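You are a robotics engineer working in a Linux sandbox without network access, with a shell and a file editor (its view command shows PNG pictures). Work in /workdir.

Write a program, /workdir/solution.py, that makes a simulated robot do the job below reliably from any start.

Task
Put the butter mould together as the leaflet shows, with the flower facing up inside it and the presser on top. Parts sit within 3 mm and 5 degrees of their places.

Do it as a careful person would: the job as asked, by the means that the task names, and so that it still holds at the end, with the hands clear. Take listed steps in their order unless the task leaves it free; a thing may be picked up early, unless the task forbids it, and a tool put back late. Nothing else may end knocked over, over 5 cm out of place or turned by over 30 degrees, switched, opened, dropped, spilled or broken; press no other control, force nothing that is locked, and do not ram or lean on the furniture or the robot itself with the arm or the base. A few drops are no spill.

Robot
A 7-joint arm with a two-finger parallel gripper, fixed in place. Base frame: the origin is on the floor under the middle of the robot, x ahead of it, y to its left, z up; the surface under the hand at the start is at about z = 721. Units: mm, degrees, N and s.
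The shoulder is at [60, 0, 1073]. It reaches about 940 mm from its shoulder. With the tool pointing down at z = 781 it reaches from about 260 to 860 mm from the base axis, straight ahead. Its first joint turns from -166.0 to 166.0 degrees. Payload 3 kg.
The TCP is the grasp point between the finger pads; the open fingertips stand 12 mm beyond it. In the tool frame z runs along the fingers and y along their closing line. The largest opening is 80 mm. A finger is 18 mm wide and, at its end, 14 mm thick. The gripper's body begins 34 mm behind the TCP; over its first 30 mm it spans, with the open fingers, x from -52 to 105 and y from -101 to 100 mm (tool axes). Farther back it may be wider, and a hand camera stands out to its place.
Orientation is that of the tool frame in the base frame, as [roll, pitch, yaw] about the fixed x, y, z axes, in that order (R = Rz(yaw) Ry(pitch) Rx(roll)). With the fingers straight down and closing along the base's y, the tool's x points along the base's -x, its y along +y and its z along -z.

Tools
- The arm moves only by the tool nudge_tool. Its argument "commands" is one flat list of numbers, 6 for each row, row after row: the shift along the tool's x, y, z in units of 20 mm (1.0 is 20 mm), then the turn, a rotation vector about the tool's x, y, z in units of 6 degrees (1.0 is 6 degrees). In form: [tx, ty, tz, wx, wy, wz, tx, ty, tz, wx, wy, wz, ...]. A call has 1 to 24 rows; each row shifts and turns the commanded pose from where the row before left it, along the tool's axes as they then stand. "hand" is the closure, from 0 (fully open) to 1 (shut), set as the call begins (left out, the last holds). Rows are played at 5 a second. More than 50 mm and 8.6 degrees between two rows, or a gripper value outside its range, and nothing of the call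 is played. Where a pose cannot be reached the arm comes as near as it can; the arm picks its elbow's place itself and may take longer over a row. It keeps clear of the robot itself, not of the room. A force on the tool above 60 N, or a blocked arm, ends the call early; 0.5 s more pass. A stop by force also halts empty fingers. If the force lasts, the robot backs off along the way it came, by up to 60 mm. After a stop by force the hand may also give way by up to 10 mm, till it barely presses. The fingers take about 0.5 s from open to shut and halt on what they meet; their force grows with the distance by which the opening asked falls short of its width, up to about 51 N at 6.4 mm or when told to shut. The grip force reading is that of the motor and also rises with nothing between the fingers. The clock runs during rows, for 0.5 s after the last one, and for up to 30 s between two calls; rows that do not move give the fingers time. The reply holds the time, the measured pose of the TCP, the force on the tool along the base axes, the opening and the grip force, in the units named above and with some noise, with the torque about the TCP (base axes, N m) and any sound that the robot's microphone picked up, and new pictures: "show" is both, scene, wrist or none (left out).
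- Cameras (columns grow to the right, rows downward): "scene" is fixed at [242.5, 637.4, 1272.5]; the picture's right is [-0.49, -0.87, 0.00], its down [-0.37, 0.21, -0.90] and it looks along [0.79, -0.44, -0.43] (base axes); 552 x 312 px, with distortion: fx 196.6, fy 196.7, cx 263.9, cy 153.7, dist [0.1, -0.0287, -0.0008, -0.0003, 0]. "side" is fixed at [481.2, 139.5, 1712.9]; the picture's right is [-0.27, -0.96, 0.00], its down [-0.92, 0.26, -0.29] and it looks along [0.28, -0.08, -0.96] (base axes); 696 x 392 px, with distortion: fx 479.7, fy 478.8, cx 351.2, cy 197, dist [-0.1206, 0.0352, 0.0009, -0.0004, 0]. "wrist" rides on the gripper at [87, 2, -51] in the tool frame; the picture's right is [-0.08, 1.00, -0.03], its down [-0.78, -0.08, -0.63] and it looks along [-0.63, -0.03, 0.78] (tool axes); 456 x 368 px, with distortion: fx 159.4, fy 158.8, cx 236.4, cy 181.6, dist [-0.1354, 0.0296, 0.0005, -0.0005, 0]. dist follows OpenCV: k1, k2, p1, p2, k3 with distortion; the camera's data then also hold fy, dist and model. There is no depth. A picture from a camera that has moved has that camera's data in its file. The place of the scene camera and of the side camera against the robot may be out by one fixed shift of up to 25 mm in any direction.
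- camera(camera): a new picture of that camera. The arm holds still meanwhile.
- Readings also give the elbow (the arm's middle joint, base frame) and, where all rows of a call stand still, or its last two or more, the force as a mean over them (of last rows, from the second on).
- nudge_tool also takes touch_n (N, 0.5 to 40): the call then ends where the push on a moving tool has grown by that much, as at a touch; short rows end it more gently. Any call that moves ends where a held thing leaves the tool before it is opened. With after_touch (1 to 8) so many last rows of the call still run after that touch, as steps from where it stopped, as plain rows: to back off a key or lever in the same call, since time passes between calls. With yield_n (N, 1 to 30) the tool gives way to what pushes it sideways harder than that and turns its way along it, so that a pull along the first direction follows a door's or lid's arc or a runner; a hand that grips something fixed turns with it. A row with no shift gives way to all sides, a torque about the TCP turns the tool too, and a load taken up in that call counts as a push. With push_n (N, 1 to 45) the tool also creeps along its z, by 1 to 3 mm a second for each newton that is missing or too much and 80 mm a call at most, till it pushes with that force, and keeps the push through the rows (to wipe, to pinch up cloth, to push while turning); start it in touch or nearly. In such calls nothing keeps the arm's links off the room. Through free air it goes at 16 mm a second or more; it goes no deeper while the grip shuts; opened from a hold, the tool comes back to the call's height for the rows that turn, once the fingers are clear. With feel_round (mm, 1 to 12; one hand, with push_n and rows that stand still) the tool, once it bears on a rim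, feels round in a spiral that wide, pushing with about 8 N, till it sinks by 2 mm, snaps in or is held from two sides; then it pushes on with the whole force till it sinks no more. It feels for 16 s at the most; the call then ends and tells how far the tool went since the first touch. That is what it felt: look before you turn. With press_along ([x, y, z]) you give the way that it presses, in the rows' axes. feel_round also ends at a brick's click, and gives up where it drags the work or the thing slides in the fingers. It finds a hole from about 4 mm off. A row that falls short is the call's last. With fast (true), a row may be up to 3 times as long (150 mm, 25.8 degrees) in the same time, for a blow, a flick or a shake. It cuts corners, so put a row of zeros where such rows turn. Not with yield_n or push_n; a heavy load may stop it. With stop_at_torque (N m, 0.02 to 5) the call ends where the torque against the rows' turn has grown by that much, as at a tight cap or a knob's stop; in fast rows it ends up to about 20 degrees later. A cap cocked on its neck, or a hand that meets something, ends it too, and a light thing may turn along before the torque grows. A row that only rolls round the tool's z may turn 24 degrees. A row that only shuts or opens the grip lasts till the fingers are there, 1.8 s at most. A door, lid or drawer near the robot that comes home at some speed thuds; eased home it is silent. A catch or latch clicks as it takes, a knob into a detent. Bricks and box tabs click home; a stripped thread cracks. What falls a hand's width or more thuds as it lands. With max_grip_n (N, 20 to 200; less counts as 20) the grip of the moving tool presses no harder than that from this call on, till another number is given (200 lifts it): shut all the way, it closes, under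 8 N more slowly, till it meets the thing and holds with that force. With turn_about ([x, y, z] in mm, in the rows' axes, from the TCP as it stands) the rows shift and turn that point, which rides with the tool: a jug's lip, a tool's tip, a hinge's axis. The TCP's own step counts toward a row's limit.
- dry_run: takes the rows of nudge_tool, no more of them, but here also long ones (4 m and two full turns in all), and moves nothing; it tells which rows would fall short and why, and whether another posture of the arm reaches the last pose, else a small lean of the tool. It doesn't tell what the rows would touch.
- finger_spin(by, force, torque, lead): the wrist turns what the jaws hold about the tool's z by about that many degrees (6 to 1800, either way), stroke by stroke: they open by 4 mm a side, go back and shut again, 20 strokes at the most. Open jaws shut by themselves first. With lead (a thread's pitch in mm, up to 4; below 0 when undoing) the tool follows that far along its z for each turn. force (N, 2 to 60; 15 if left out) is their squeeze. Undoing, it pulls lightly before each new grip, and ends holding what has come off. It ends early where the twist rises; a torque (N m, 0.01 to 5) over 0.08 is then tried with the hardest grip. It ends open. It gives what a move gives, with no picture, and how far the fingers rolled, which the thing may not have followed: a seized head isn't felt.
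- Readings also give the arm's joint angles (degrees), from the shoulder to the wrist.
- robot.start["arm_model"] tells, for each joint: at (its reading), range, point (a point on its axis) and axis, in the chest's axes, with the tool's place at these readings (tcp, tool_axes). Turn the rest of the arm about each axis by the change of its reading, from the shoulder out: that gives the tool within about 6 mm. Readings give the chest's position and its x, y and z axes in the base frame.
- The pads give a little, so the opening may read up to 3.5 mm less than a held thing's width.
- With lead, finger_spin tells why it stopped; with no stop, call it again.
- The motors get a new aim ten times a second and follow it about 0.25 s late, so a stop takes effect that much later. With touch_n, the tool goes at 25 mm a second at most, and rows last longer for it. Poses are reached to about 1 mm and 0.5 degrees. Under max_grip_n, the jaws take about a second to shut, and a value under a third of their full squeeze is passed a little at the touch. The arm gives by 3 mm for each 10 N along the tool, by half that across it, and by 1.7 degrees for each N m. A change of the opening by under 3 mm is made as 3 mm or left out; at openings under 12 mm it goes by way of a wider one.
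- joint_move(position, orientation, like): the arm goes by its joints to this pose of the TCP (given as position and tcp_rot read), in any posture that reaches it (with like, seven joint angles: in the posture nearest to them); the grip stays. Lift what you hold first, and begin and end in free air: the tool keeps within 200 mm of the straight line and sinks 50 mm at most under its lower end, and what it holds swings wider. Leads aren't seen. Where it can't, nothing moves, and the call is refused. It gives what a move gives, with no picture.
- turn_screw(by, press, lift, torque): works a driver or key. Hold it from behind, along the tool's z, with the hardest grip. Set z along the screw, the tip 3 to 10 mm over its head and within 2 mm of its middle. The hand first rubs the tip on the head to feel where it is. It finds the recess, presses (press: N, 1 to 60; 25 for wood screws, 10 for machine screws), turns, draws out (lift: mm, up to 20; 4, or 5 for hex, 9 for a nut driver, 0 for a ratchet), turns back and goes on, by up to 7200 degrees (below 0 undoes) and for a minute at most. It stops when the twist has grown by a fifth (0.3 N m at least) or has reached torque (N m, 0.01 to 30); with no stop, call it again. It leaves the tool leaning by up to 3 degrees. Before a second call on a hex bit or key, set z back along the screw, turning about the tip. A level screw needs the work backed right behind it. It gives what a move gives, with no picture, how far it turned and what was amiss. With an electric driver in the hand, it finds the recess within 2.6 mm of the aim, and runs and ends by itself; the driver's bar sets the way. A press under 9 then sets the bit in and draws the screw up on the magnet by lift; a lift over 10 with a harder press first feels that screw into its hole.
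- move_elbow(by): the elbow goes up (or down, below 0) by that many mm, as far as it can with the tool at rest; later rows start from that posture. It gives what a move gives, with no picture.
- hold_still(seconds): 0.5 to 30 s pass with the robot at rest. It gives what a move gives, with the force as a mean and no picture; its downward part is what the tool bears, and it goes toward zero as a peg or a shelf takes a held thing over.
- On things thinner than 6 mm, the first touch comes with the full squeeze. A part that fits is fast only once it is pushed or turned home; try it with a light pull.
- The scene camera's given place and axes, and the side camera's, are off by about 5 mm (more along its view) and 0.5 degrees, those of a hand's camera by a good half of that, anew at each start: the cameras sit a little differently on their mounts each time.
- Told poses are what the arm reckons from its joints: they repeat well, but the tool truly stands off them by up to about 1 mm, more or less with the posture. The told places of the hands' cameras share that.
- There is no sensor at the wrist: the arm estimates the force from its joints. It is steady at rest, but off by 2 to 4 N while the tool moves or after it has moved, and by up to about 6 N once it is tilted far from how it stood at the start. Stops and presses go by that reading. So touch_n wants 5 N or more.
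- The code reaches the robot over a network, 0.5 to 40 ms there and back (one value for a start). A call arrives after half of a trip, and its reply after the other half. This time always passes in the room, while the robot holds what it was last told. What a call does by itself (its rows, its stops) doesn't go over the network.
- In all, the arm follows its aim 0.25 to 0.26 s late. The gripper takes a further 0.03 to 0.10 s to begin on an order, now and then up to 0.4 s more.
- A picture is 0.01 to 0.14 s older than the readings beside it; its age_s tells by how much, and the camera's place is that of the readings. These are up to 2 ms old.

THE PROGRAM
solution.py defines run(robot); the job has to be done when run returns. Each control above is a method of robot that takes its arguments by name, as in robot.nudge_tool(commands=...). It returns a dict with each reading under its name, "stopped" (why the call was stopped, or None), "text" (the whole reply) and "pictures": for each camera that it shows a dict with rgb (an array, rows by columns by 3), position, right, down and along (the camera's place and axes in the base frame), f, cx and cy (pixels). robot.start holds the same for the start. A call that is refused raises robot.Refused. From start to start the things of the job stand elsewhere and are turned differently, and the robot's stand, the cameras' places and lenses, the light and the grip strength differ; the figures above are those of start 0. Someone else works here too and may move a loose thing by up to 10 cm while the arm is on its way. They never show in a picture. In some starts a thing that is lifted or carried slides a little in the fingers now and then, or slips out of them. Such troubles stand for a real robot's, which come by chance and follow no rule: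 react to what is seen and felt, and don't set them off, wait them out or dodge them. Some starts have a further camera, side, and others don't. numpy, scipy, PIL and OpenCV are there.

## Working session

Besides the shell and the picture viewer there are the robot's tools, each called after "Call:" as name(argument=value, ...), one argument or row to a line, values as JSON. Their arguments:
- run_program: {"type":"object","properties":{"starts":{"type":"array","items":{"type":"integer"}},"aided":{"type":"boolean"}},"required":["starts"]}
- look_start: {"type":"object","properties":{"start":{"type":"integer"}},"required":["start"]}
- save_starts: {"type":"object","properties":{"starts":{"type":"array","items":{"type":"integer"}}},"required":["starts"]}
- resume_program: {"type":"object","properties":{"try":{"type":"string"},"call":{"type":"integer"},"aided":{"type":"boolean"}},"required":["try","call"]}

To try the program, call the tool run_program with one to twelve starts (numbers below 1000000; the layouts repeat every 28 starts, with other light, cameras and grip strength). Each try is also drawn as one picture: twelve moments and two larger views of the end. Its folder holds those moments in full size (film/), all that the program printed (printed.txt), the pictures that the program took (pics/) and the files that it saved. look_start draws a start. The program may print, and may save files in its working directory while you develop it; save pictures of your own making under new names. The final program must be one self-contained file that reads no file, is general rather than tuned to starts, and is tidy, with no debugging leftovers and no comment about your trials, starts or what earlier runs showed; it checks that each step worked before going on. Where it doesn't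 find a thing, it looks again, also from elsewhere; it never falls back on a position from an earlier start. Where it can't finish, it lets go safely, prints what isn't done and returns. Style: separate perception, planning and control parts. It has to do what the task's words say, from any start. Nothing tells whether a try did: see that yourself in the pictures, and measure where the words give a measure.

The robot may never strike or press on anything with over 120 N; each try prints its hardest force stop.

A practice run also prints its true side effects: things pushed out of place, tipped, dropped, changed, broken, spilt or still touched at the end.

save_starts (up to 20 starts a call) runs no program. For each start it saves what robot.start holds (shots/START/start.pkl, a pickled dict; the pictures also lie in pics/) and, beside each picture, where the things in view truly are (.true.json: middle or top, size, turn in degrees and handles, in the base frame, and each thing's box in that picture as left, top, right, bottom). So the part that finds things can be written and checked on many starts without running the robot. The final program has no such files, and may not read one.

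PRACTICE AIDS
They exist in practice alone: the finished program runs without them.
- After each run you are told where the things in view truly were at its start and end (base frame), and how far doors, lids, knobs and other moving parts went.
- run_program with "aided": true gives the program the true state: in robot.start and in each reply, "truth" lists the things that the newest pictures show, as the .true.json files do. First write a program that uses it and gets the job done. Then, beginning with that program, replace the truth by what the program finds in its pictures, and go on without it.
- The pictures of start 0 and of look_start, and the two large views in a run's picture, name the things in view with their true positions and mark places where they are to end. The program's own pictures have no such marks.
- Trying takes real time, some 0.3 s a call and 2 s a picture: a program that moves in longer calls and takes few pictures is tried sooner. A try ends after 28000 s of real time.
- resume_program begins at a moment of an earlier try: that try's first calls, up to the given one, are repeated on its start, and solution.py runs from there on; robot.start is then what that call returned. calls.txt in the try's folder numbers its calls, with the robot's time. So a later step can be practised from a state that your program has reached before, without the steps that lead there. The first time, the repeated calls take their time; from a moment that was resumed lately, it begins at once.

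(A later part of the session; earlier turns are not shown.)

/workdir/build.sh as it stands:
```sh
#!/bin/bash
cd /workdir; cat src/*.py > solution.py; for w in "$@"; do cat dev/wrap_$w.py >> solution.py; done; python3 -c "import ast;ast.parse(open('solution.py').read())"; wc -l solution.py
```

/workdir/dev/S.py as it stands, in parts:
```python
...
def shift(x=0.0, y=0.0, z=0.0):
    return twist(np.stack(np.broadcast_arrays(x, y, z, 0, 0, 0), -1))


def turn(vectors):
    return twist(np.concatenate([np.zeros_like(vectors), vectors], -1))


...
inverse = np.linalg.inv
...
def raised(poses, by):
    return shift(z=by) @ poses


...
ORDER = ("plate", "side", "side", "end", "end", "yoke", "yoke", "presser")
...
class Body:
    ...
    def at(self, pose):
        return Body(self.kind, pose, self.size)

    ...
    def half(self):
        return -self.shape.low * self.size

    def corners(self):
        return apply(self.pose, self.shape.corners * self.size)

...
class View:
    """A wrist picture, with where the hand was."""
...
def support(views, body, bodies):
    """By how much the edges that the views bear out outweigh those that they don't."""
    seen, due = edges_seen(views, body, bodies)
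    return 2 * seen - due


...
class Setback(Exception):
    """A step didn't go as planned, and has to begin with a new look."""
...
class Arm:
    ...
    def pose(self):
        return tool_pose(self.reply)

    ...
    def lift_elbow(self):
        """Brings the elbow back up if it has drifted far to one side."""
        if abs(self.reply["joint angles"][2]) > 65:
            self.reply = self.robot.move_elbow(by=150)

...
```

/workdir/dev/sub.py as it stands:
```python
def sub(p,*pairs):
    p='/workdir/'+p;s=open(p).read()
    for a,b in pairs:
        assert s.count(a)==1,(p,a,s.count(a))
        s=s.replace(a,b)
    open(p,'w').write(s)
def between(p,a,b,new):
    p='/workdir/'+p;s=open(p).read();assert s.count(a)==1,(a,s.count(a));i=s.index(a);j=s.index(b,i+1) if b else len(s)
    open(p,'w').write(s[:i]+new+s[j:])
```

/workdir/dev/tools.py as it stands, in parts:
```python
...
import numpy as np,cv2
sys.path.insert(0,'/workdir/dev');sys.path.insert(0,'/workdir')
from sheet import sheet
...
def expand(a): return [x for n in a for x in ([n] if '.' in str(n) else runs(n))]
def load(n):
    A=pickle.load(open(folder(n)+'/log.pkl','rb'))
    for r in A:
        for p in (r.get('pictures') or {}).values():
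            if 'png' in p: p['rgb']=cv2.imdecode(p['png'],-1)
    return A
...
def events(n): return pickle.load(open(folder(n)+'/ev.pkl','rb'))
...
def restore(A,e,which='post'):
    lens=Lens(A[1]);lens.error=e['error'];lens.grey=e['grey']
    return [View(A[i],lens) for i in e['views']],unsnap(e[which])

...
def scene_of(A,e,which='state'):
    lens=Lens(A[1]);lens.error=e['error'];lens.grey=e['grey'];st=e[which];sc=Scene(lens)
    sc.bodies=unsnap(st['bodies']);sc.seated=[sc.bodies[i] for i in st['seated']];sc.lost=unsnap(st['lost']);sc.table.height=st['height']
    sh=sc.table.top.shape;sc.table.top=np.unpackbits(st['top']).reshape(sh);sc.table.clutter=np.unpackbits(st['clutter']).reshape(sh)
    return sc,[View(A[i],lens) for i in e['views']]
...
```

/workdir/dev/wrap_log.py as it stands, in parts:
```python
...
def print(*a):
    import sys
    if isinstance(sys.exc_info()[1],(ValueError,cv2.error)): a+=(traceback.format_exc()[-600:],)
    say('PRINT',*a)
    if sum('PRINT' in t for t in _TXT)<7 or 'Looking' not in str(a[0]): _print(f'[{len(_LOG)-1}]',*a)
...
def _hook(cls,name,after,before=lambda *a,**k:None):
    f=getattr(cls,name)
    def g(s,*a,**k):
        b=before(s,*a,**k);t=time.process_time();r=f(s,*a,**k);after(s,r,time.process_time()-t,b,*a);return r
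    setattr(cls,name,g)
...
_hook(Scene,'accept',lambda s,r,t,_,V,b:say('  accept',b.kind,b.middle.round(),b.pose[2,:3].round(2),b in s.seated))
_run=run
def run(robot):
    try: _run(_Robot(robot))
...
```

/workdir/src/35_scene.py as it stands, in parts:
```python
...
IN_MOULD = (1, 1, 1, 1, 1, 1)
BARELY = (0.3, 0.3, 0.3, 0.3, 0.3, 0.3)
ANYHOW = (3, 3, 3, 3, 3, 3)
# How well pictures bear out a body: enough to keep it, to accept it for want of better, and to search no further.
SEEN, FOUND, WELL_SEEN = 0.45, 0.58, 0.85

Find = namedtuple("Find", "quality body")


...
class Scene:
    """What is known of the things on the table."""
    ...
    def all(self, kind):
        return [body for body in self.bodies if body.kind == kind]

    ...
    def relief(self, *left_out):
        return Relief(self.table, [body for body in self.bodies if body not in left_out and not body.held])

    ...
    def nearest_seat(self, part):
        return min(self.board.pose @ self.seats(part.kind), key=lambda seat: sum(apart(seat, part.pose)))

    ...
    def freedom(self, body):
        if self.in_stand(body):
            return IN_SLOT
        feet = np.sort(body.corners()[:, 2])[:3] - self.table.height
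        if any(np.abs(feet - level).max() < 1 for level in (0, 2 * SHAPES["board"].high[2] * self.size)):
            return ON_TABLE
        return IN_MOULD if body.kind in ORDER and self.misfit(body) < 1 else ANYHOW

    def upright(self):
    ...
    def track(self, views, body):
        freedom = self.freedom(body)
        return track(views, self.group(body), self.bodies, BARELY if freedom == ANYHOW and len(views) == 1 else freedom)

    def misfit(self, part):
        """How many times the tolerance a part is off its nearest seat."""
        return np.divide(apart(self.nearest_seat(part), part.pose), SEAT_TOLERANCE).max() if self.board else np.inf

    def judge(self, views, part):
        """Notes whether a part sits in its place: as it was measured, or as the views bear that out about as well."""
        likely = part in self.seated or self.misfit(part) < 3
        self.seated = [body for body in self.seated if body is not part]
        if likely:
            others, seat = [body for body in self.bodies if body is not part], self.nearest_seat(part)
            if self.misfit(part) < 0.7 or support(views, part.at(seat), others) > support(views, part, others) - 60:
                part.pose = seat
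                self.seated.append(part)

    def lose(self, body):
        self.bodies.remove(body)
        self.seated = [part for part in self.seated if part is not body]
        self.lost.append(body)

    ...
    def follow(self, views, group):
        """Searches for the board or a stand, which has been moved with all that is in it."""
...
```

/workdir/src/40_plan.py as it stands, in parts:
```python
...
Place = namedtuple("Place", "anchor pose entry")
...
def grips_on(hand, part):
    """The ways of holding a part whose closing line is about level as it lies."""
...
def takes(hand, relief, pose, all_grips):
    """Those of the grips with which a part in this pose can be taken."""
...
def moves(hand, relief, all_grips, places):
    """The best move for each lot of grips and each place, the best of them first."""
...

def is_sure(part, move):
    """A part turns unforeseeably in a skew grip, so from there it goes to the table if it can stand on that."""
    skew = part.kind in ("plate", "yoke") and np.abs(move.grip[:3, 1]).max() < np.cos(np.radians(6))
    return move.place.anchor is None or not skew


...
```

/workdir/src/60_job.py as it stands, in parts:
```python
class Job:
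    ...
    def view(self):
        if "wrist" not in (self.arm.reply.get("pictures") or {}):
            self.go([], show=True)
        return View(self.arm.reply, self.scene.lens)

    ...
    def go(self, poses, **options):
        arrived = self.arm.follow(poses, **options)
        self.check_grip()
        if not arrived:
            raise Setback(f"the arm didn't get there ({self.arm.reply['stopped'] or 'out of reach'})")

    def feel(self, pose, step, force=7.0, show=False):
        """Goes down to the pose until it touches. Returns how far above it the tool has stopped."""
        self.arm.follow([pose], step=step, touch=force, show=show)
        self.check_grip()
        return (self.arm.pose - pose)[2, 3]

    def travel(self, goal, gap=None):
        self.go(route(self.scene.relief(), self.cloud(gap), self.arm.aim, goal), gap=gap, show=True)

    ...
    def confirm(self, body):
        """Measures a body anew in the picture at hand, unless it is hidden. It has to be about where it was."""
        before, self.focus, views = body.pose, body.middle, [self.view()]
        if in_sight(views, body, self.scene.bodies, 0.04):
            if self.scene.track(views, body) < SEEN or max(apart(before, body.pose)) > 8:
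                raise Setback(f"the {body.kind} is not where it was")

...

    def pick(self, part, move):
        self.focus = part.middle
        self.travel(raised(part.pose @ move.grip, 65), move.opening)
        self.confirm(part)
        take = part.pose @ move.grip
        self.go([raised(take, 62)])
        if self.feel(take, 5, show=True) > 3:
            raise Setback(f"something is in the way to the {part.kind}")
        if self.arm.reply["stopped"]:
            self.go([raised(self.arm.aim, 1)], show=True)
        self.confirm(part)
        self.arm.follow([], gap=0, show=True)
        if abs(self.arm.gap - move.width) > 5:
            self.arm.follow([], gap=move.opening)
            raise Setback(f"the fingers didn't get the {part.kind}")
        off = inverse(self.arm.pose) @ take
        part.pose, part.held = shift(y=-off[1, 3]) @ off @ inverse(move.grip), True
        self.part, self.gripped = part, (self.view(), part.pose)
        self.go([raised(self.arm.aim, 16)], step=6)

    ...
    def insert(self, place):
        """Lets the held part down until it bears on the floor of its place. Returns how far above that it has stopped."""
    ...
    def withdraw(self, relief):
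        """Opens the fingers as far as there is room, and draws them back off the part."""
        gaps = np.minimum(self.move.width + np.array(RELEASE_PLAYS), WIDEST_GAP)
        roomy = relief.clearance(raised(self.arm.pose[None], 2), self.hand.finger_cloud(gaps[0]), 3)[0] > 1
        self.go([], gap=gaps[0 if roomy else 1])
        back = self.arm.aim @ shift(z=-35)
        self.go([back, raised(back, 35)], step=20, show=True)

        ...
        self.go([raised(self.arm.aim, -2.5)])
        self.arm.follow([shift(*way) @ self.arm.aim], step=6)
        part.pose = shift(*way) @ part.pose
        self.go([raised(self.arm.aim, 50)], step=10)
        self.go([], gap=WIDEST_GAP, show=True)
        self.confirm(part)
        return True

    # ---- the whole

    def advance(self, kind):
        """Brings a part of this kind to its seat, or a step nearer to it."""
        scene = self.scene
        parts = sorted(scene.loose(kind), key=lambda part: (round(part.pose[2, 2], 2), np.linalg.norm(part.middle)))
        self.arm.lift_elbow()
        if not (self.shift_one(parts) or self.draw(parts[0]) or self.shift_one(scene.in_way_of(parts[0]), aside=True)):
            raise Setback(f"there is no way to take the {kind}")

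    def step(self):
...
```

View /workdir/v/a.png

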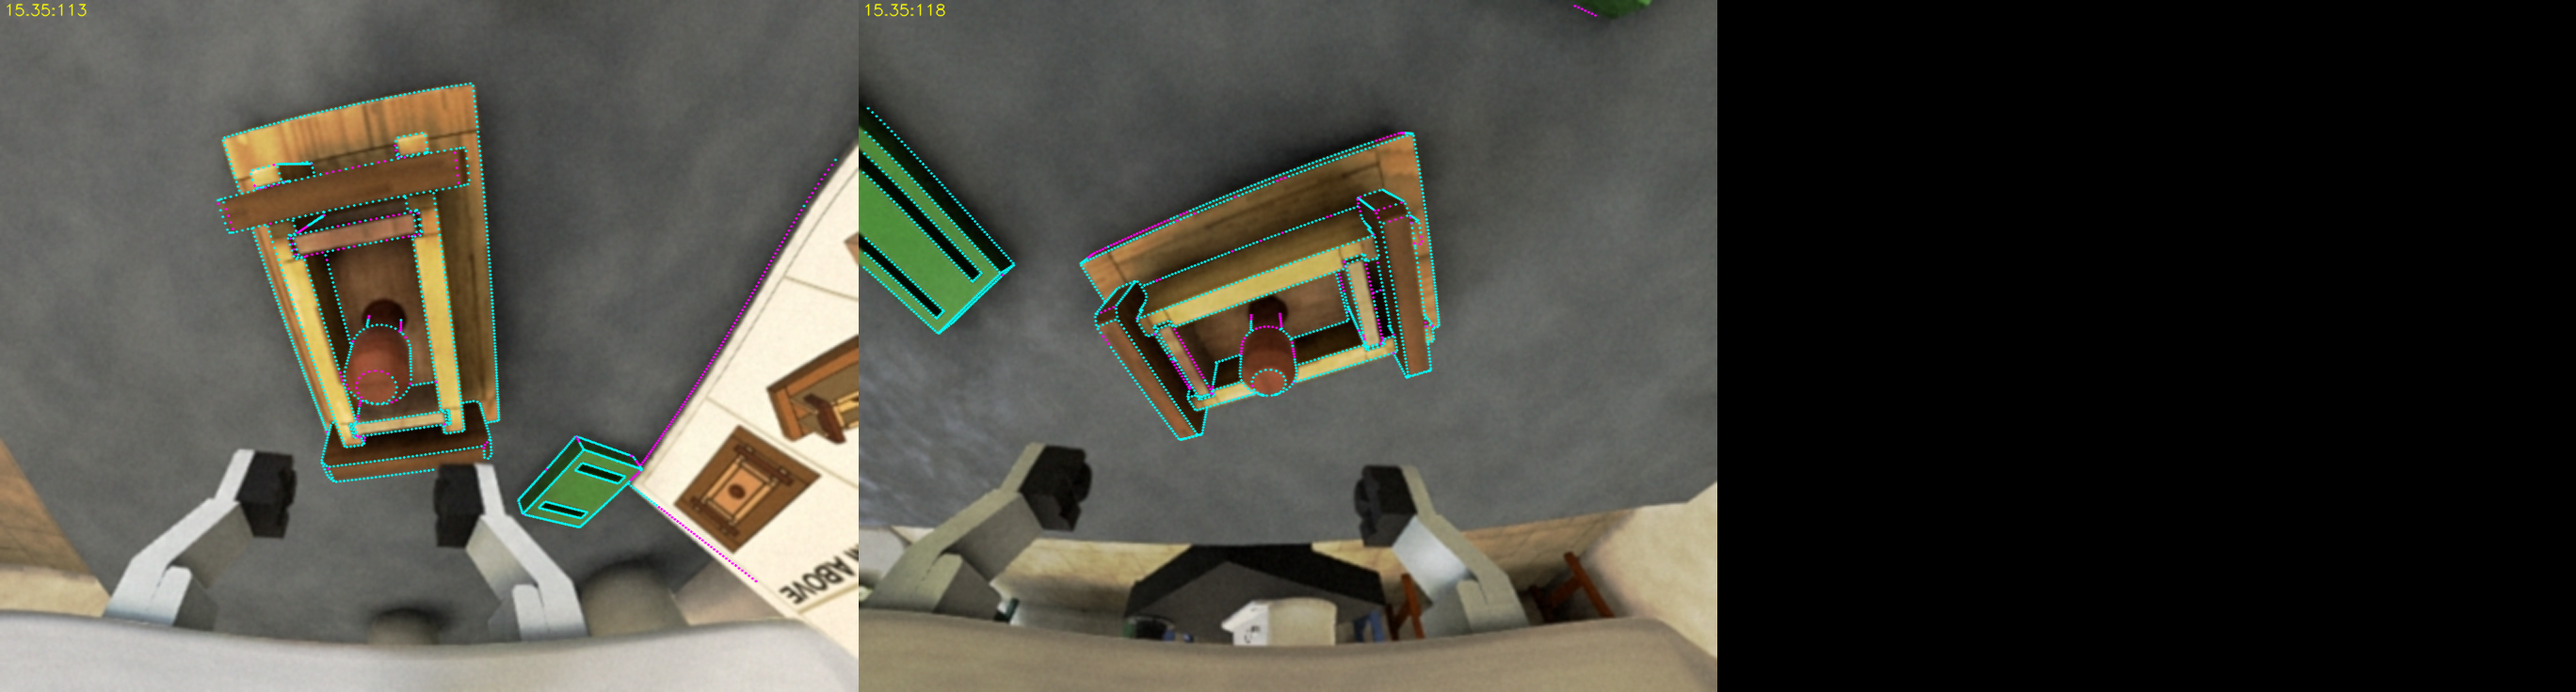

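```bash
cd /workdir/dev && cat > /tmp/e.py <<'E'
import sys; sys.path.insert(0,'/workdir/dev')
from sub import *
sub('src/35_scene.py',
('''        return IN_MOULD if body.kind in ORDER and self.misfit(body) < 1 else ANYHOW
''','''        if body.kind in ORDER and self.misfit(body) < 1:
            return BARELY if body.kind == "presser" else IN_MOULD
        return ANYHOW
'''),
('''    def lose(self, body):
''','''    def leans(self, views, side):
        """Whether a side in its seat is tipped outward, as an end may leave it."""
        others, foot = [body for body in self.bodies if body is not side], shift(0, *-side.half[1:])
        tipped = side.pose @ foot @ turn(np.outer(np.arange(11), X)) @ inverse(foot)
        supports = [support(views, side.at(pose), others) for pose in tipped]
        return max(supports[3:]) > max(supports[:3]) + 10

    def lose(self, body):
'''))
sub('src/40_plan.py',
('''def is_sure(part, move):
''','''def pinches(hand, relief, side):
    """Moves that close the fingers round a side that leans in its seat, the best first."""
    wide = [grips._replace(width=grips.width + 10) for grips in grips_on(hand, side)]
    return moves(hand, relief, list(takes(hand, relief, side.pose, wide))[:1], [Place(None, side.pose, 0.0)])


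def is_sure(part, move):
'''))
sub('src/60_job.py',
('''    # ---- the whole

''','''    def straighten(self, side):
        """Stands a leaning side upright by pinching it, a little to the outside of its seat to leave the ends room."""
        self.focus = side.middle
        for self.move in pinches(self.hand, self.scene.relief(), side):
            self.travel(raised(side.pose @ self.move.grip, 65), self.move.opening)
            self.confirm(self.scene.board)
            self.reach_down(side, side.pose @ shift(y=-0.5) @ self.move.grip)
            self.arm.follow([], gap=0)
            self.withdraw(self.scene.relief())

    # ---- the whole

'''),
('''        take = part.pose @ move.grip
        self.go([raised(take, 62)])
        if self.feel(take, 5, show=True) > 3:
            raise Setback(f"something is in the way to the {part.kind}")
        if self.arm.reply["stopped"]:
            self.go([raised(self.arm.aim, 1)], show=True)
        self.confirm(part)
''','''        take = part.pose @ move.grip
        self.reach_down(part, take)
        self.confirm(part)
'''),
('''    def pick(self, part, move):
''','''    def reach_down(self, part, take):
        """Lowers the open fingers round a part."""
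        self.go([raised(take, 62)])
        if self.feel(take, 5, show=True) > 3:
            raise Setback(f"something is in the way to the {part.kind}")
        if self.arm.reply["stopped"]:
            self.go([raised(self.arm.aim, 1)], show=True)

    def pick(self, part, move):
'''),
('''        self.arm.lift_elbow()
        if not (self.shift_one''','''        for side in 2 * scene.all("side"):
            if side in scene.seated and scene.leans([self.view()], side):
                self.straighten(side)
        self.arm.lift_elbow()
        if not (self.shift_one'''))
sub('dev/wrap_log.py',("_run=run\n","_hook(Job,'straighten',lambda s,r,t,b,p:print('straightened',s.move.grip[:3,3].round(),s.move.opening))\n_run=run\n"))
E
python3 /tmp/e.py
cat > lean2.py <<'E'
from tools import *
R=[]
for n in expand(sys.argv[1:]):
    A,E=load(n),events(n)
    for k,e in enumerate(E):
        if e['what']!='plan': continue
        sc,_=scene_of(A,e)
        if any(b.held for b in sc.bodies): continue
        i=max(j for j in range(e['call']+1) if 'wrist' in (A[j].get('pictures') or {}));V=[View(A[i],sc.lens)]
        for s in sc.seated:
            if s.kind=='side':
                o=[b for b in sc.bodies if b is not s];foot=shift(0,-s.half[1],-s.half[2]);L=np.arange(11)
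                sup=np.array([support(V,s.at(s.pose@foot@turn(a*X)@inverse(foot)),o) for a in L])
                t=[t['tilt'] for t in A[i].get('truth',[]) if t['name']=='mould side' and np.linalg.norm(t['centre']-s.middle)<15]
                m=sup[3:].max()-sup[:3].max();R.append(m)
                if m>-3 or (t and t[0]>2): print(n,i,len(sc.seated),t,round(m),sup.round())
print(len(R))
E
(timeout 550 python3 lean2.py 15 13 > /tmp/a.txt & timeout 550 python3 lean2.py 14 12 11 > /tmp/b.txt; wait); cat /tmp/a.txt /tmp/b.txt
```

```text
15.33 74 4 [7] 192 [ -72.  -90.  -60.  -75.  -72.  -52.   17.  132. -116. -100.  -96.]
15.33 86 5 [5] 188 [ -88.  -45.  -34.  -62.  -33.  154.  -62.  -89.  -90. -112.  -95.]
15.36 109 7 [0] 0 [0. 0. 0. 0. 0. 0. 0. 0. 0. 0. 0.]
15.36 109 7 [0] 0 [0. 0. 0. 0. 0. 0. 0. 0. 0. 0. 0.]
15.40 79 5 [7] 164 [-57. -32. -14. -25. -12. 102. 148. 150. 137.  63. -22.]
15.40 117 5 [0] 0 [0. 0. 0. 0. 0. 0. 0. 0. 0. 0. 0.]
15.40 141 6 [0] 0 [0. 0. 0. 0. 0. 0. 0. 0. 0. 0. 0.]
15.40 141 6 [0] 0 [0. 0. 0. 0. 0. 0. 0. 0. 0. 0. 0.]
13.21 136 3 [0] 0 [0. 0. 0. 0. 0. 0. 0. 0. 0. 0. 0.]
13.21 136 3 [0] 0 [0. 0. 0. 0. 0. 0. 0. 0. 0. 0. 0.]
13.21 148 3 [0] 3 [ -7.   6.   9.  12.   6.  -3. -10. -18. -19. -19. -21.]
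13.21 148 3 [0] 1 [-28. -36. -33. -29. -28. -32. -36. -31. -28. -28. -27.]
13.21 161 3 [0] 11 [ 4.  4.  4.  5.  7.  8.  9. 10. 12. 13. 15.]
13.21 209 6 [0] 0 [0. 0. 0. 0. 0. 0. 0. 0. 0. 0. 0.]
13.21 209 6 [0] 0 [0. 0. 0. 0. 0. 0. 0. 0. 0. 0. 0.]
13.24 137 6 [0] 0 [0. 0. 0. 0. 0. 0. 0. 0. 0. 0. 0.]
13.24 137 6 [0] 0 [0. 0. 0. 0. 0. 0. 0. 0. 0. 0. 0.]
13.24 167 6 [0] 0 [ 3.  6.  7.  8.  3.  0.  0.  0. -2. -5. -5.]
13.24 167 6 [0] 0 [ 9. 15. 22. 22. 11.  5. -1. -0.  9. 14. 11.]
213
14.29 121 5 [0] 2 [ 50.  52.  52.  53.  49.  39.  21.  11.  -1. -27. -35.]
14.29 133 5 [0] 0 [0. 0. 0. 0. 0. 0. 0. 0. 0. 0. 0.]
14.29 133 5 [0] 0 [0. 0. 0. 0. 0. 0. 0. 0. 0. 0. 0.]
14.31 148 6 [0] 0 [5. 5. 5. 4. 4. 4. 4. 4. 4. 5. 5.]
14.31 161 6 [0] 0 [0. 0. 0. 0. 0. 0. 0. 0. 0. 0. 0.]
14.31 161 6 [0] 0 [0. 0. 0. 0. 0. 0. 0. 0. 0. 0. 0.]
14.31 173 6 [0] 0 [15. 16. 15. 16. 16. 13. 11. 10.  8.  4.  1.]
14.31 173 6 [0] 0 [13. 13. 12. 13.  9.  8.  7.  8. 10. 11. 11.]
14.31 252 4 [0] 4 [40. 51. 55. 58. 58. 57. 50. 38. 26. 25. 27.]
14.31 252 4 [0] 1 [ 11.  12.  13.  13.  14.   8.   2.  -6. -13. -17. -30.]
14.31 252 4 [0] 4 [40. 51. 55. 58. 58. 57. 50. 38. 26. 25. 27.]
14.31 252 4 [0] 1 [ 11.  12.  13.  13.  14.   8.   2.  -6. -13. -17. -30.]
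14.31 264 3 [0] 0 [0. 0. 0. 0. 0. 0. 0. 0. 0. 0. 0.]
14.31 264 3 [0] 0 [0. 0. 0. 0. 0. 0. 0. 0. 0. 0. 0.]
14.31 264 3 [0] 0 [0. 0. 0. 0. 0. 0. 0. 0. 0. 0. 0.]
14.31 264 3 [0] 0 [0. 0. 0. 0. 0. 0. 0. 0. 0. 0. 0.]
14.31 276 2 [0] 0 [0. 0. 0. 0. 0. 0. 0. 0. 0. 0. 0.]
14.31 276 2 [0] 0 [0. 0. 0. 0. 0. 0. 0. 0. 0. 0. 0.]
14.31 276 2 [0] 0 [0. 0. 0. 0. 0. 0. 0. 0. 0. 0. 0.]
14.31 276 2 [0] 0 [0. 0. 0. 0. 0. 0. 0. 0. 0. 0. 0.]
14.31 315 1 [0] 0 [0. 0. 0. 0. 0. 0. 0. 0. 0. 0. 0.]
14.31 315 1 [0] 0 [0. 0. 0. 0. 0. 0. 0. 0. 0. 0. 0.]
14.32 157 7 [0] -1 [22. 21. 21. 20. 20. 21. 19. 15. 13. 12.  8.]
14.51 115 4 [0] 3 [-1. -0. -0.  0. -1.  1.  0.  1.  1.  2.  2.]
14.51 129 5 [7] 221 [ -86.  -96.  -99.  -71.  -81.  -90.  135.   70. -110. -123. -120.]
14.51 176 4 [0] 0 [0. 0. 0. 0. 0. 0. 0. 0. 0. 0. 0.]
14.51 188 4 [0] 27 [-47. -44. -48. -45. -43. -48. -51. -22. -18. -33. -37.]
11.20 75 4 [7] 259 [-99. -92. -83. -77. -53.  48. 176. 175. 114.   1. -83.]
11.20 88 5 [7] 203 [-72. -60. -51. -60. -40.  91. 153. 151. 116.  66. -49.]
11.20 122 4 [0] 7 [20. 21. 20. 19. 23. 23. 22. 23. 24. 26. 28.]
11.20 170 5 [0] 0 [0. 0. 0. 0. 0. 0. 0. 0. 0. 0. 0.]
11.20 170 5 [0] 0 [0. 0. 0. 0. 0. 0. 0. 0. 0. 0. 0.]
11.20 182 5 [0] 0 [0. 0. 0. 0. 0. 0. 0. 0. 0. 0. 0.]
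11.20 182 5 [0] 0 [0. 0. 0. 0. 0. 0. 0. 0. 0. 0. 0.]
11.20 233 5 [0] 0 [0. 0. 0. 0. 0. 0. 0. 0. 0. 0. 0.]
11.20 233 5 [0] 0 [0. 0. 0. 0. 0. 0. 0. 0. 0. 0. 0.]
11.20 246 5 [0] 0 [11. 10.  9. 10.  6. 10. 11. 11.  7.  8.  7.]
11.20 246 5 [0] -1 [14. 14. 15. 13. 14.  6.  6.  2.  3.  2. -3.]
11.20 297 7 [0] 9 [23. 38. 53. 63. 63. 63. 58. 45. 44. 41. 41.]
11.20 297 7 [0] 29 [13. 14. 15. 19. 24. 30. 38. 44. 37. 37. 28.]
11.22 114 5 [0] 0 [0. 0. 0. 0. 0. 0. 0. 0. 0. 0. 0.]
11.22 114 5 [0] 0 [12. 12. 12. 11. 11. 11. 12. 12. 10. 10. 11.]
11.22 165 7 [0] 1 [14. 14. 15. 17. 13. 14. 14. 14. 15. 14. 13.]
11.24 116 3 [0] -1 [36. 36. 32. 34. 34. 35. 36. 35. 32. 33. 30.]
11.24 126 3 [0] 1 [34. 35. 36. 35. 34. 33. 33. 34. 37. 36. 33.]
11.24 136 3 [0] -1 [36. 36. 34. 34. 34. 35. 36. 35. 28. 22. 21.]
11.24 146 3 [0] 0 [36. 37. 36. 35. 36. 36. 35. 36. 35. 35. 36.]
11.24 156 3 [0] 1 [37. 36. 36. 38. 37. 36. 37. 36. 34. 37. 36.]
11.24 166 3 [0] 1 [34. 35. 34. 33. 36. 35. 34. 34. 34. 34. 33.]
11.24 176 3 [0] 0 [34. 34. 34. 33. 31. 34. 35. 33. 32. 31. 30.]
11.24 186 3 [0] 1 [37. 36. 37. 38. 37. 36. 37. 36. 37. 37. 36.]
11.24 197 3 [0] 1 [37. 36. 37. 38. 37. 36. 37. 36. 36. 34. 35.]
11.24 207 3 [0] 1 [36. 35. 36. 37. 34. 35. 35. 34. 37. 33. 31.]
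11.24 217 3 [0] 1 [37. 36. 36. 38. 37. 36. 37. 36. 36. 37. 36.]
11.24 227 3 [0] 0 [34. 34. 33. 33. 33. 34. 35. 33. 32. 33. 32.]
11.24 237 3 [0] 0 [35. 34. 35. 34. 33. 35. 34. 35. 34. 33. 33.]
11.24 247 3 [0] 0 [36. 37. 36. 35. 36. 36. 36. 36. 35. 34. 36.]
275
```

```bash
cd /workdir/dev && cat > /tmp/e.py <<'E'
import sys; sys.path.insert(0,'/workdir/dev')
from sub import *
sub('src/35_scene.py',
('max(supports[:3]) + 10','max(supports[:3]) + CLEAR_LEAD'),
('support(views, part, others) - 60','support(views, part, others) - CLEAR_LEAD'),
('''SEEN, FOUND, WELL_SEEN = 0.45, 0.58, 0.85
''','''SEEN, FOUND, WELL_SEEN = 0.45, 0.58, 0.85
# By how much support another pose of a part has to beat its seat to be believed.
CLEAR_LEAD = 60
'''))
between('src/40_plan.py','def pinches(','def is_sure','''def pinch(hand, relief, side):
    """The move that closes the fingers round a side that leans in its seat, or None."""
    wide = [grips._replace(width=grips.width + 10) for grips in grips_on(hand, side)]
    return next(iter(moves(hand, relief, takes(hand, relief, side.pose, wide), [Place(None, side.pose, 0.0)])), None)


''')
between('src/60_job.py','    def straighten(','    # ---- the whole','''    def straighten(self, side):
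        """Stands a leaning side upright by pinching it, a little to the outside of its seat to leave the ends room."""
        relief = self.scene.relief()
        self.focus, self.move = side.middle, pinch(self.hand, relief, side)
        if self.move:
            self.travel(raised(side.pose @ self.move.grip, 65), self.move.opening)
            self.confirm(self.scene.board)
            self.reach_down(side, side.pose @ shift(y=-0.5) @ self.move.grip)
            self.arm.follow([], gap=0)
            self.withdraw(relief)

''')
E
python3 /tmp/e.py; cat > /tmp/t.py <<'E'
import sys; sys.path.insert(0,'/workdir/dev')
from tools import *
for n in expand(['15']):
    A,E=load(n),events(n);out=[]
    for e in E:
        if e['what']!='track' or not e['group'] or e['post'][e['group'][0]][0]!='presser': continue
        V,B=restore(A,e,'pre');bd=[b for b in B if b.kind=='board'][0];p=B[e['group'][0]]
        sc=Scene(V[0].lens);sc.bodies=B;sc.table.height=bd.corners()[:,2].min()
        if sc.misfit(p)<3:
            p.pose=sc.nearest_seat(p);q=sc.track(V,p);m=sc.misfit(p);sc.judge(V,p);out.append(f'{len(V)}:{q:.2f},{m:.2f},{p in sc.seated}')
    print(n,*out)
E
python3 /tmp/t.py
```

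```text
15.30 1:0.77,0.43,True 4:0.80,0.19,True
15.33 1:0.71,0.07,True 4:0.80,0.13,True
15.34 1:0.72,0.06,True 4:0.79,0.10,True
15.35 1:0.73,0.26,True 4:0.69,0.25,True 1:0.76,0.72,False 1:0.29,0.02,True 1:0.70,0.06,True 4:0.77,0.19,True 4:0.78,0.18,True
15.36 1:0.77,0.12,True 4:0.75,0.22,True
15.37 1:0.70,0.07,True 4:0.80,0.11,True
15.38 1:0.66,0.05,True 4:0.71,0.14,True
15.39 1:0.64,0.03,True 4:0.75,0.10,True
15.40 1:0.67,0.07,True 4:0.85,0.31,True
15.41 1:0.57,0.02,True 4:0.80,0.09,True
15.43 1:0.72,0.09,True 4:0.72,0.13,True
15.44 1:0.79,0.29,True 4:0.69,0.23,True
```

```bash
cd /workdir && ./build.sh log
```

```text
1915 solution.py
```

Call:
run_program(
  starts=[33,40,45,46,47,48,49,50,52,53],
  aided=true,
)

```text
start 33: the program ran to its end; ended at 280 s after 115 calls; force stops 0; side effects: none; picture: runs/016_start33/film.png
truly, at the start (base frame, mm): mould board middle [559.0, -49.0, 724.0], turned 166.0 degrees; mould side middle [581.0, 167.0, 750.0], turned 180.0 degrees; mould end middle [752.0, -163.0, 746.0], turned 78.0 degrees; mould yoke middle [773.0, 44.0, 733.0], turned -81.0 degrees; mould side middle [581.0, 224.0, 750.0], turned 0.0 degrees; mould end middle [739.0, -218.0, 746.0], turned 78.0 degrees; mould yoke middle [823.0, -173.0, 733.0], turned 8.0 degrees; flower plate middle [778.0, 303.0, 721.0], turned -156.0 degrees; butter presser middle [730.0, -350.0, 752.0], turned -139.0 degrees
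truly, at the end (base frame, mm): mould board middle [559.0, -49.0, 724.0], turned 166.0 degrees; mould side middle [567.0, -20.0, 756.0], turned 166.0 degrees; mould end middle [610.0, -61.0, 761.0], turned 166.0 degrees; mould yoke middle [628.0, -66.0, 781.0], turned -15.0 degrees; mould side middle [552.0, -77.0, 756.0], turned -14.0 degrees; mould end middle [509.0, -35.0, 761.0], turned 166.0 degrees; mould yoke middle [490.0, -31.0, 781.0], turned -15.0 degrees; flower plate middle [560.0, -48.0, 742.0], turned -14.0 degrees; butter presser middle [560.0, -49.0, 789.0], turned -14.0 degrees; short drying stand middle [745.0, -190.0, 722.0], turned -103.0 degrees; long drying stand middle [581.0, 195.0, 722.0], turned 0.0 degrees; butter mould leaflet middle [985.0, -52.0, 838.0], turned -90.0 degrees; stoneware butter crock middle [671.0, -536.0, 763.0], turned -86.0 degrees
calls 116 cpu 47

start 40: the program ran to its end; ended at 344 s after 141 calls; force stops 0; side effects: none; picture: runs/016_start40/film.png
truly, at the start (base frame, mm): mould board middle [646.0, 24.0, 737.0], turned -131.0 degrees; mould side middle [658.0, 195.0, 763.0], turned 170.0 degrees; mould end middle [826.0, -118.0, 758.0], turned 117.0 degrees; mould yoke middle [866.0, -285.0, 746.0], turned 0.0 degrees; mould side middle [668.0, 251.0, 763.0], turned -10.0 degrees; mould end middle [852.0, -168.0, 758.0], turned 117.0 degrees; mould yoke middle [562.0, -248.0, 746.0], turned 31.0 degrees; flower plate middle [886.0, 135.0, 734.0], turned -62.0 degrees; butter presser middle [809.0, 46.0, 765.0], turned 48.0 degrees; long drying stand middle [663.0, 223.0, 735.0], turned -10.0 degrees; short drying stand middle [839.0, -143.0, 735.0], turned -63.0 degrees
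truly, at the end (base frame, mm): mould board middle [645.0, 24.0, 737.0], turned -131.0 degrees; mould side middle [667.0, 5.0, 769.0], turned 49.0 degrees; mould end middle [611.0, -15.0, 773.0], turned -131.0 degrees; mould yoke middle [599.0, -29.0, 793.0], turned 49.0 degrees; mould side middle [623.0, 44.0, 769.0], turned -131.0 degrees; mould end middle [679.0, 64.0, 773.0], turned -131.0 degrees; mould yoke middle [692.0, 78.0, 793.0], turned -131.0 degrees; flower plate middle [644.0, 24.0, 755.0], turned -131.0 degrees; butter presser middle [646.0, 24.0, 801.0], turned -131.0 degrees; short drying stand middle [838.0, -142.0, 735.0], turned -62.0 degrees; long drying stand middle [663.0, 223.0, 735.0], turned -10.0 degrees; stoneware butter crock middle [808.0, -462.0, 774.0], turned -111.0 degrees
[85] straightened [ 0.  0. 18.] 41.3372929227816
calls 142 cpu 49

start 45: the program ran to its end; ended at 290 s after 115 calls; force stops 0; side effects: none; picture: runs/016_start45/film.png
truly, at the start (base frame, mm): mould board middle [650.0, -45.0, 723.0], turned -164.0 degrees; mould side middle [621.0, 123.0, 750.0], turned 162.0 degrees; mould end middle [726.0, -209.0, 745.0], turned 97.0 degrees; mould yoke middle [832.0, -76.0, 733.0], turned -45.0 degrees; mould side middle [639.0, 179.0, 750.0], turned -18.0 degrees; mould end middle [733.0, -267.0, 745.0], turned 97.0 degrees; mould yoke middle [546.0, -211.0, 733.0], turned -21.0 degrees; flower plate middle [837.0, 148.0, 720.0], turned 170.0 degrees; butter presser middle [615.0, -298.0, 752.0], turned 82.0 degrees; short drying stand middle [729.0, -238.0, 721.0], turned -83.0 degrees; long drying stand middle [630.0, 151.0, 721.0], turned -18.0 degrees
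truly, at the end (base frame, mm): mould board middle [650.0, -45.0, 723.0], turned -165.0 degrees; mould side middle [658.0, -74.0, 756.0], turned 15.0 degrees; mould end middle [702.0, -31.0, 761.0], turned -165.0 degrees; mould yoke middle [580.0, -65.0, 781.0], turned 15.0 degrees; mould side middle [642.0, -16.0, 756.0], turned -165.0 degrees; mould end middle [599.0, -59.0, 761.0], turned 15.0 degrees; mould yoke middle [721.0, -26.0, 781.0], turned -165.0 degrees; flower plate middle [651.0, -45.0, 741.0], turned 15.0 degrees; butter presser middle [651.0, -44.0, 789.0], turned 15.0 degrees; long drying stand middle [630.0, 151.0, 721.0], turned -18.0 degrees; short drying stand middle [729.0, -238.0, 721.0], turned -83.0 degrees; butter mould leaflet middle [1011.0, -79.0, 854.0], turned -96.0 degrees
calls 116 cpu 48

start 46: the program ran to its end; ended at 303 s after 119 calls; force stops 0; side effects: none; picture: runs/016_start46/film.png
truly, at the start (base frame, mm): mould board middle [603.0, 190.0, 732.0], turned 165.0 degrees; mould side middle [735.0, 349.0, 758.0], turned -173.0 degrees; mould end middle [792.0, -27.0, 753.0], turned 89.0 degrees; mould yoke middle [574.0, 35.0, 741.0], turned -108.0 degrees; mould side middle [728.0, 405.0, 758.0], turned 7.0 degrees; mould end middle [791.0, -83.0, 753.0], turned 89.0 degrees; mould yoke middle [709.0, -203.0, 741.0], turned 137.0 degrees; flower plate middle [826.0, 188.0, 729.0], turned -177.0 degrees; butter presser middle [782.0, 104.0, 760.0], turned 140.0 degrees
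truly, at the end (base frame, mm): mould board middle [603.0, 190.0, 732.0], turned 165.0 degrees; mould side middle [611.0, 219.0, 764.0], turned 165.0 degrees; mould end middle [653.0, 177.0, 768.0], turned 165.0 degrees; mould yoke middle [671.0, 172.0, 788.0], turned 165.0 degrees; mould side middle [596.0, 162.0, 764.0], turned -15.0 degrees; mould end middle [553.0, 204.0, 768.0], turned 165.0 degrees; mould yoke middle [535.0, 209.0, 788.0], turned 165.0 degrees; flower plate middle [604.0, 190.0, 749.0], turned -15.0 degrees; butter presser middle [603.0, 190.0, 796.0], turned 165.0 degrees; long drying stand middle [732.0, 377.0, 730.0], turned 7.0 degrees; short drying stand middle [792.0, -53.0, 730.0], turned -91.0 degrees; butter mould leaflet middle [989.0, 90.0, 861.0], turned -96.0 degrees
[98] Looking again: the presser is not where it was.
calls 120 cpu 55

start 47: the program ran to its end; ended at 282 s after 117 calls; force stops 0; side effects: none; picture: runs/016_start47/film.png
truly, at the start (base frame, mm): mould board middle [671.0, 119.0, 737.0], turned -80.0 degrees; mould side middle [575.0, 313.0, 764.0], turned 174.0 degrees; mould end middle [723.0, -64.0, 760.0], turned 83.0 degrees; mould yoke middle [726.0, -175.0, 747.0], turned -85.0 degrees; mould side middle [581.0, 371.0, 764.0], turned -6.0 degrees; mould end middle [716.0, -122.0, 760.0], turned 83.0 degrees; mould yoke middle [583.0, -55.0, 747.0], turned -48.0 degrees; flower plate middle [794.0, 201.0, 734.0], turned -90.0 degrees; butter presser middle [846.0, 20.0, 766.0], turned -85.0 degrees; long drying stand middle [578.0, 342.0, 735.0], turned -6.0 degrees
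truly, at the end (base frame, mm): mould board middle [671.0, 119.0, 737.0], turned -80.0 degrees; mould side middle [642.0, 113.0, 770.0], turned -80.0 degrees; mould end middle [681.0, 67.0, 775.0], turned 100.0 degrees; mould yoke middle [685.0, 47.0, 795.0], turned -80.0 degrees; mould side middle [701.0, 124.0, 770.0], turned 100.0 degrees; mould end middle [662.0, 171.0, 775.0], turned 100.0 degrees; mould yoke middle [658.0, 190.0, 795.0], turned 100.0 degrees; flower plate middle [672.0, 119.0, 756.0], turned -80.0 degrees; butter presser middle [672.0, 119.0, 803.0], turned 100.0 degrees; short drying stand middle [720.0, -93.0, 735.0], turned -97.0 degrees; long drying stand middle [578.0, 341.0, 735.0], turned -6.0 degrees; butter mould leaflet middle [989.0, 142.0, 859.0], turned -78.0 degrees
calls 118 cpu 48

start 48: the program ran to its end; ended at 291 s after 118 calls; force stops 0; side effects: none; picture: runs/016_start48/film.png
truly, at the start (base frame, mm): mould board middle [603.0, 119.0, 728.0], turned -173.0 degrees; mould side middle [763.0, 266.0, 756.0], turned 155.0 degrees; mould end middle [833.0, -81.0, 751.0], turned 95.0 degrees; mould yoke middle [746.0, -237.0, 738.0], turned 94.0 degrees; mould side middle [789.0, 320.0, 756.0], turned -25.0 degrees; mould end middle [838.0, -140.0, 751.0], turned 95.0 degrees; mould yoke middle [521.0, -210.0, 738.0], turned 41.0 degrees; flower plate middle [634.0, -96.0, 725.0], turned 166.0 degrees; butter presser middle [785.0, 100.0, 758.0], turned -96.0 degrees
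truly, at the end (base frame, mm): mould board middle [605.0, 118.0, 728.0], turned -174.0 degrees; mould side middle [608.0, 87.0, 762.0], turned 6.0 degrees; mould end middle [659.0, 125.0, 767.0], turned -173.0 degrees; mould yoke middle [530.0, 110.0, 788.0], turned -173.0 degrees; mould side middle [601.0, 149.0, 762.0], turned -174.0 degrees; mould end middle [550.0, 112.0, 767.0], turned -174.0 degrees; mould yoke middle [680.0, 127.0, 788.0], turned -174.0 degrees; flower plate middle [606.0, 118.0, 747.0], turned -173.0 degrees; butter presser middle [605.0, 117.0, 796.0], turned -174.0 degrees; long drying stand middle [776.0, 293.0, 726.0], turned -26.0 degrees; short drying stand middle [835.0, -110.0, 726.0], turned -85.0 degrees; butter mould leaflet middle [1031.0, 36.0, 845.0], turned -93.0 degrees
calls 119 cpu 48

start 49: the program ran to its end; ended at 524 s after 211 calls; force stops 0; side effects: none; picture: runs/016_start49/film.png
truly, at the start (base frame, mm): mould board middle [599.0, 11.0, 738.0], turned -101.0 degrees; mould side middle [683.0, 206.0, 765.0], turned 158.0 degrees; mould end middle [746.0, -58.0, 760.0], turned 55.0 degrees; mould yoke middle [528.0, -271.0, 747.0], turned -138.0 degrees; mould side middle [705.0, 260.0, 765.0], turned -22.0 degrees; mould end middle [713.0, -105.0, 760.0], turned 55.0 degrees; mould yoke middle [670.0, -230.0, 747.0], turned 134.0 degrees; flower plate middle [854.0, 51.0, 735.0], turned 56.0 degrees; butter presser middle [855.0, -69.0, 766.0], turned -8.0 degrees; short drying stand middle [729.0, -81.0, 736.0], turned -125.0 degrees
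truly, at the end (base frame, mm): mould board middle [599.0, 12.0, 738.0], turned -102.0 degrees; mould side middle [628.0, 6.0, 770.0], turned 79.0 degrees; mould end middle [610.0, 64.0, 775.0], turned -101.0 degrees; mould yoke middle [586.0, -58.0, 795.0], turned -101.0 degrees; mould side middle [571.0, 18.0, 770.0], turned -102.0 degrees; mould end middle [589.0, -40.0, 775.0], turned 78.0 degrees; mould yoke middle [614.0, 82.0, 795.0], turned -101.0 degrees; flower plate middle [600.0, 11.0, 756.0], turned 79.0 degrees; butter presser middle [600.0, 11.0, 803.0], turned -102.0 degrees; short drying stand middle [731.0, -79.0, 736.0], turned -124.0 degrees; long drying stand middle [693.0, 233.0, 736.0], turned -22.0 degrees
[42] Looking again: the side has slipped out of the fingers.
[79] Looking again: the end has slipped out of the fingers.
[104] Looking again: the end has slipped out of the fingers.
[152] Looking again: the yoke has slipped out of the fingers.
[165] Looking again: the yoke has slipped out of the fingers.
calls 212 cpu 87

start 50: the program ran to its end; ended at 333 s after 132 calls; force stops 0; side effects: none; picture: runs/016_start50/film.png
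truly, at the start (base frame, mm): mould board middle [590.0, 13.0, 730.0], turned 157.0 degrees; mould side middle [624.0, 234.0, 758.0], turned -146.0 degrees; mould end middle [775.0, -55.0, 753.0], turned 107.0 degrees; mould yoke middle [788.0, -271.0, 740.0], turned -98.0 degrees; mould side middle [590.0, 284.0, 758.0], turned 34.0 degrees; mould end middle [793.0, -112.0, 753.0], turned 107.0 degrees; mould yoke middle [539.0, -138.0, 740.0], turned -161.0 degrees; flower plate middle [783.0, 160.0, 727.0], turned -110.0 degrees; butter presser middle [663.0, -172.0, 760.0], turned -10.0 degrees; stoneware butter crock middle [671.0, -514.0, 768.0], turned -87.0 degrees
truly, at the end (base frame, mm): mould board middle [590.0, 13.0, 730.0], turned 157.0 degrees; mould side middle [603.0, 41.0, 764.0], turned 157.0 degrees; mould end middle [641.0, -8.0, 769.0], turned 157.0 degrees; mould yoke middle [660.0, -16.0, 790.0], turned -23.0 degrees; mould side middle [579.0, -16.0, 764.0], turned -23.0 degrees; mould end middle [540.0, 35.0, 769.0], turned 157.0 degrees; mould yoke middle [521.0, 42.0, 790.0], turned -23.0 degrees; flower plate middle [590.0, 13.0, 749.0], turned -23.0 degrees; butter presser middle [591.0, 13.0, 798.0], turned -23.0 degrees; short drying stand middle [784.0, -83.0, 728.0], turned -73.0 degrees; long drying stand middle [607.0, 258.0, 728.0], turned 34.0 degrees; butter mould leaflet middle [1001.0, -91.0, 841.0], turned -96.0 degrees
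[30] Looking again: the side has slipped out of the fingers.
[110] Looking again: the yoke doesn't seem to sit right.
calls 133 cpu 55

start 52: the program ran to its end; ended at 275 s after 114 calls; force stops 0; side effects: none; picture: runs/016_start52/film.png
truly, at the start (base frame, mm): mould board middle [586.0, 94.0, 724.0], turned 71.0 degrees; mould side middle [545.0, 306.0, 750.0], turned -143.0 degrees; mould end middle [738.0, -40.0, 746.0], turned 125.0 degrees; mould yoke middle [609.0, -92.0, 733.0], turned -60.0 degrees; mould side middle [510.0, 351.0, 750.0], turned 37.0 degrees; mould end middle [770.0, -87.0, 746.0], turned 125.0 degrees; mould yoke middle [568.0, -172.0, 733.0], turned -90.0 degrees; flower plate middle [781.0, 253.0, 721.0], turned -143.0 degrees; butter presser middle [797.0, 103.0, 752.0], turned 19.0 degrees; stoneware butter crock middle [723.0, -393.0, 763.0], turned -110.0 degrees
truly, at the end (base frame, mm): mould board middle [586.0, 95.0, 724.0], turned 71.0 degrees; mould side middle [558.0, 104.0, 756.0], turned -109.0 degrees; mould end middle [603.0, 144.0, 761.0], turned -109.0 degrees; mould yoke middle [563.0, 27.0, 781.0], turned 71.0 degrees; mould side middle [613.0, 85.0, 756.0], turned 71.0 degrees; mould end middle [568.0, 45.0, 761.0], turned -109.0 degrees; mould yoke middle [609.0, 161.0, 781.0], turned -109.0 degrees; flower plate middle [585.0, 95.0, 742.0], turned -109.0 degrees; butter presser middle [586.0, 95.0, 788.0], turned 71.0 degrees; short drying stand middle [754.0, -64.0, 722.0], turned -55.0 degrees; long drying stand middle [527.0, 330.0, 722.0], turned 37.0 degrees; butter mould leaflet middle [990.0, 155.0, 855.0], turned -84.0 degrees
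calls 115 cpu 46

start 53: the program ran to its end; ended at 292 s after 122 calls; force stops 0; side effects: none; picture: runs/016_start53/film.png
truly, at the start (base frame, mm): mould board middle [653.0, 150.0, 736.0], turned -70.0 degrees; mould side middle [700.0, 347.0, 763.0], turned 166.0 degrees; mould end middle [741.0, -6.0, 758.0], turned 105.0 degrees; mould yoke middle [562.0, -75.0, 746.0], turned -67.0 degrees; mould side middle [714.0, 404.0, 763.0], turned -14.0 degrees; mould end middle [756.0, -62.0, 758.0], turned 105.0 degrees; mould yoke middle [786.0, 163.0, 746.0], turned -19.0 degrees; flower plate middle [717.0, 501.0, 733.0], turned -158.0 degrees; butter presser middle [445.0, 100.0, 765.0], turned 86.0 degrees; long drying stand middle [707.0, 376.0, 734.0], turned -14.0 degrees
truly, at the end (base frame, mm): mould board middle [652.0, 150.0, 736.0], turned -70.0 degrees; mould side middle [681.0, 161.0, 769.0], turned 110.0 degrees; mould end middle [634.0, 201.0, 774.0], turned 110.0 degrees; mould yoke middle [628.0, 220.0, 794.0], turned -70.0 degrees; mould side middle [624.0, 140.0, 769.0], turned -70.0 degrees; mould end middle [671.0, 100.0, 774.0], turned 110.0 degrees; mould yoke middle [677.0, 82.0, 794.0], turned -70.0 degrees; flower plate middle [653.0, 150.0, 754.0], turned 110.0 degrees; butter presser middle [652.0, 150.0, 802.0], turned 110.0 degrees; short drying stand middle [749.0, -34.0, 734.0], turned -75.0 degrees; long drying stand middle [707.0, 376.0, 734.0], turned -14.0 degrees; butter mould leaflet middle [984.0, 154.0, 861.0], turned -89.0 degrees
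calls 123 cpu 51
```

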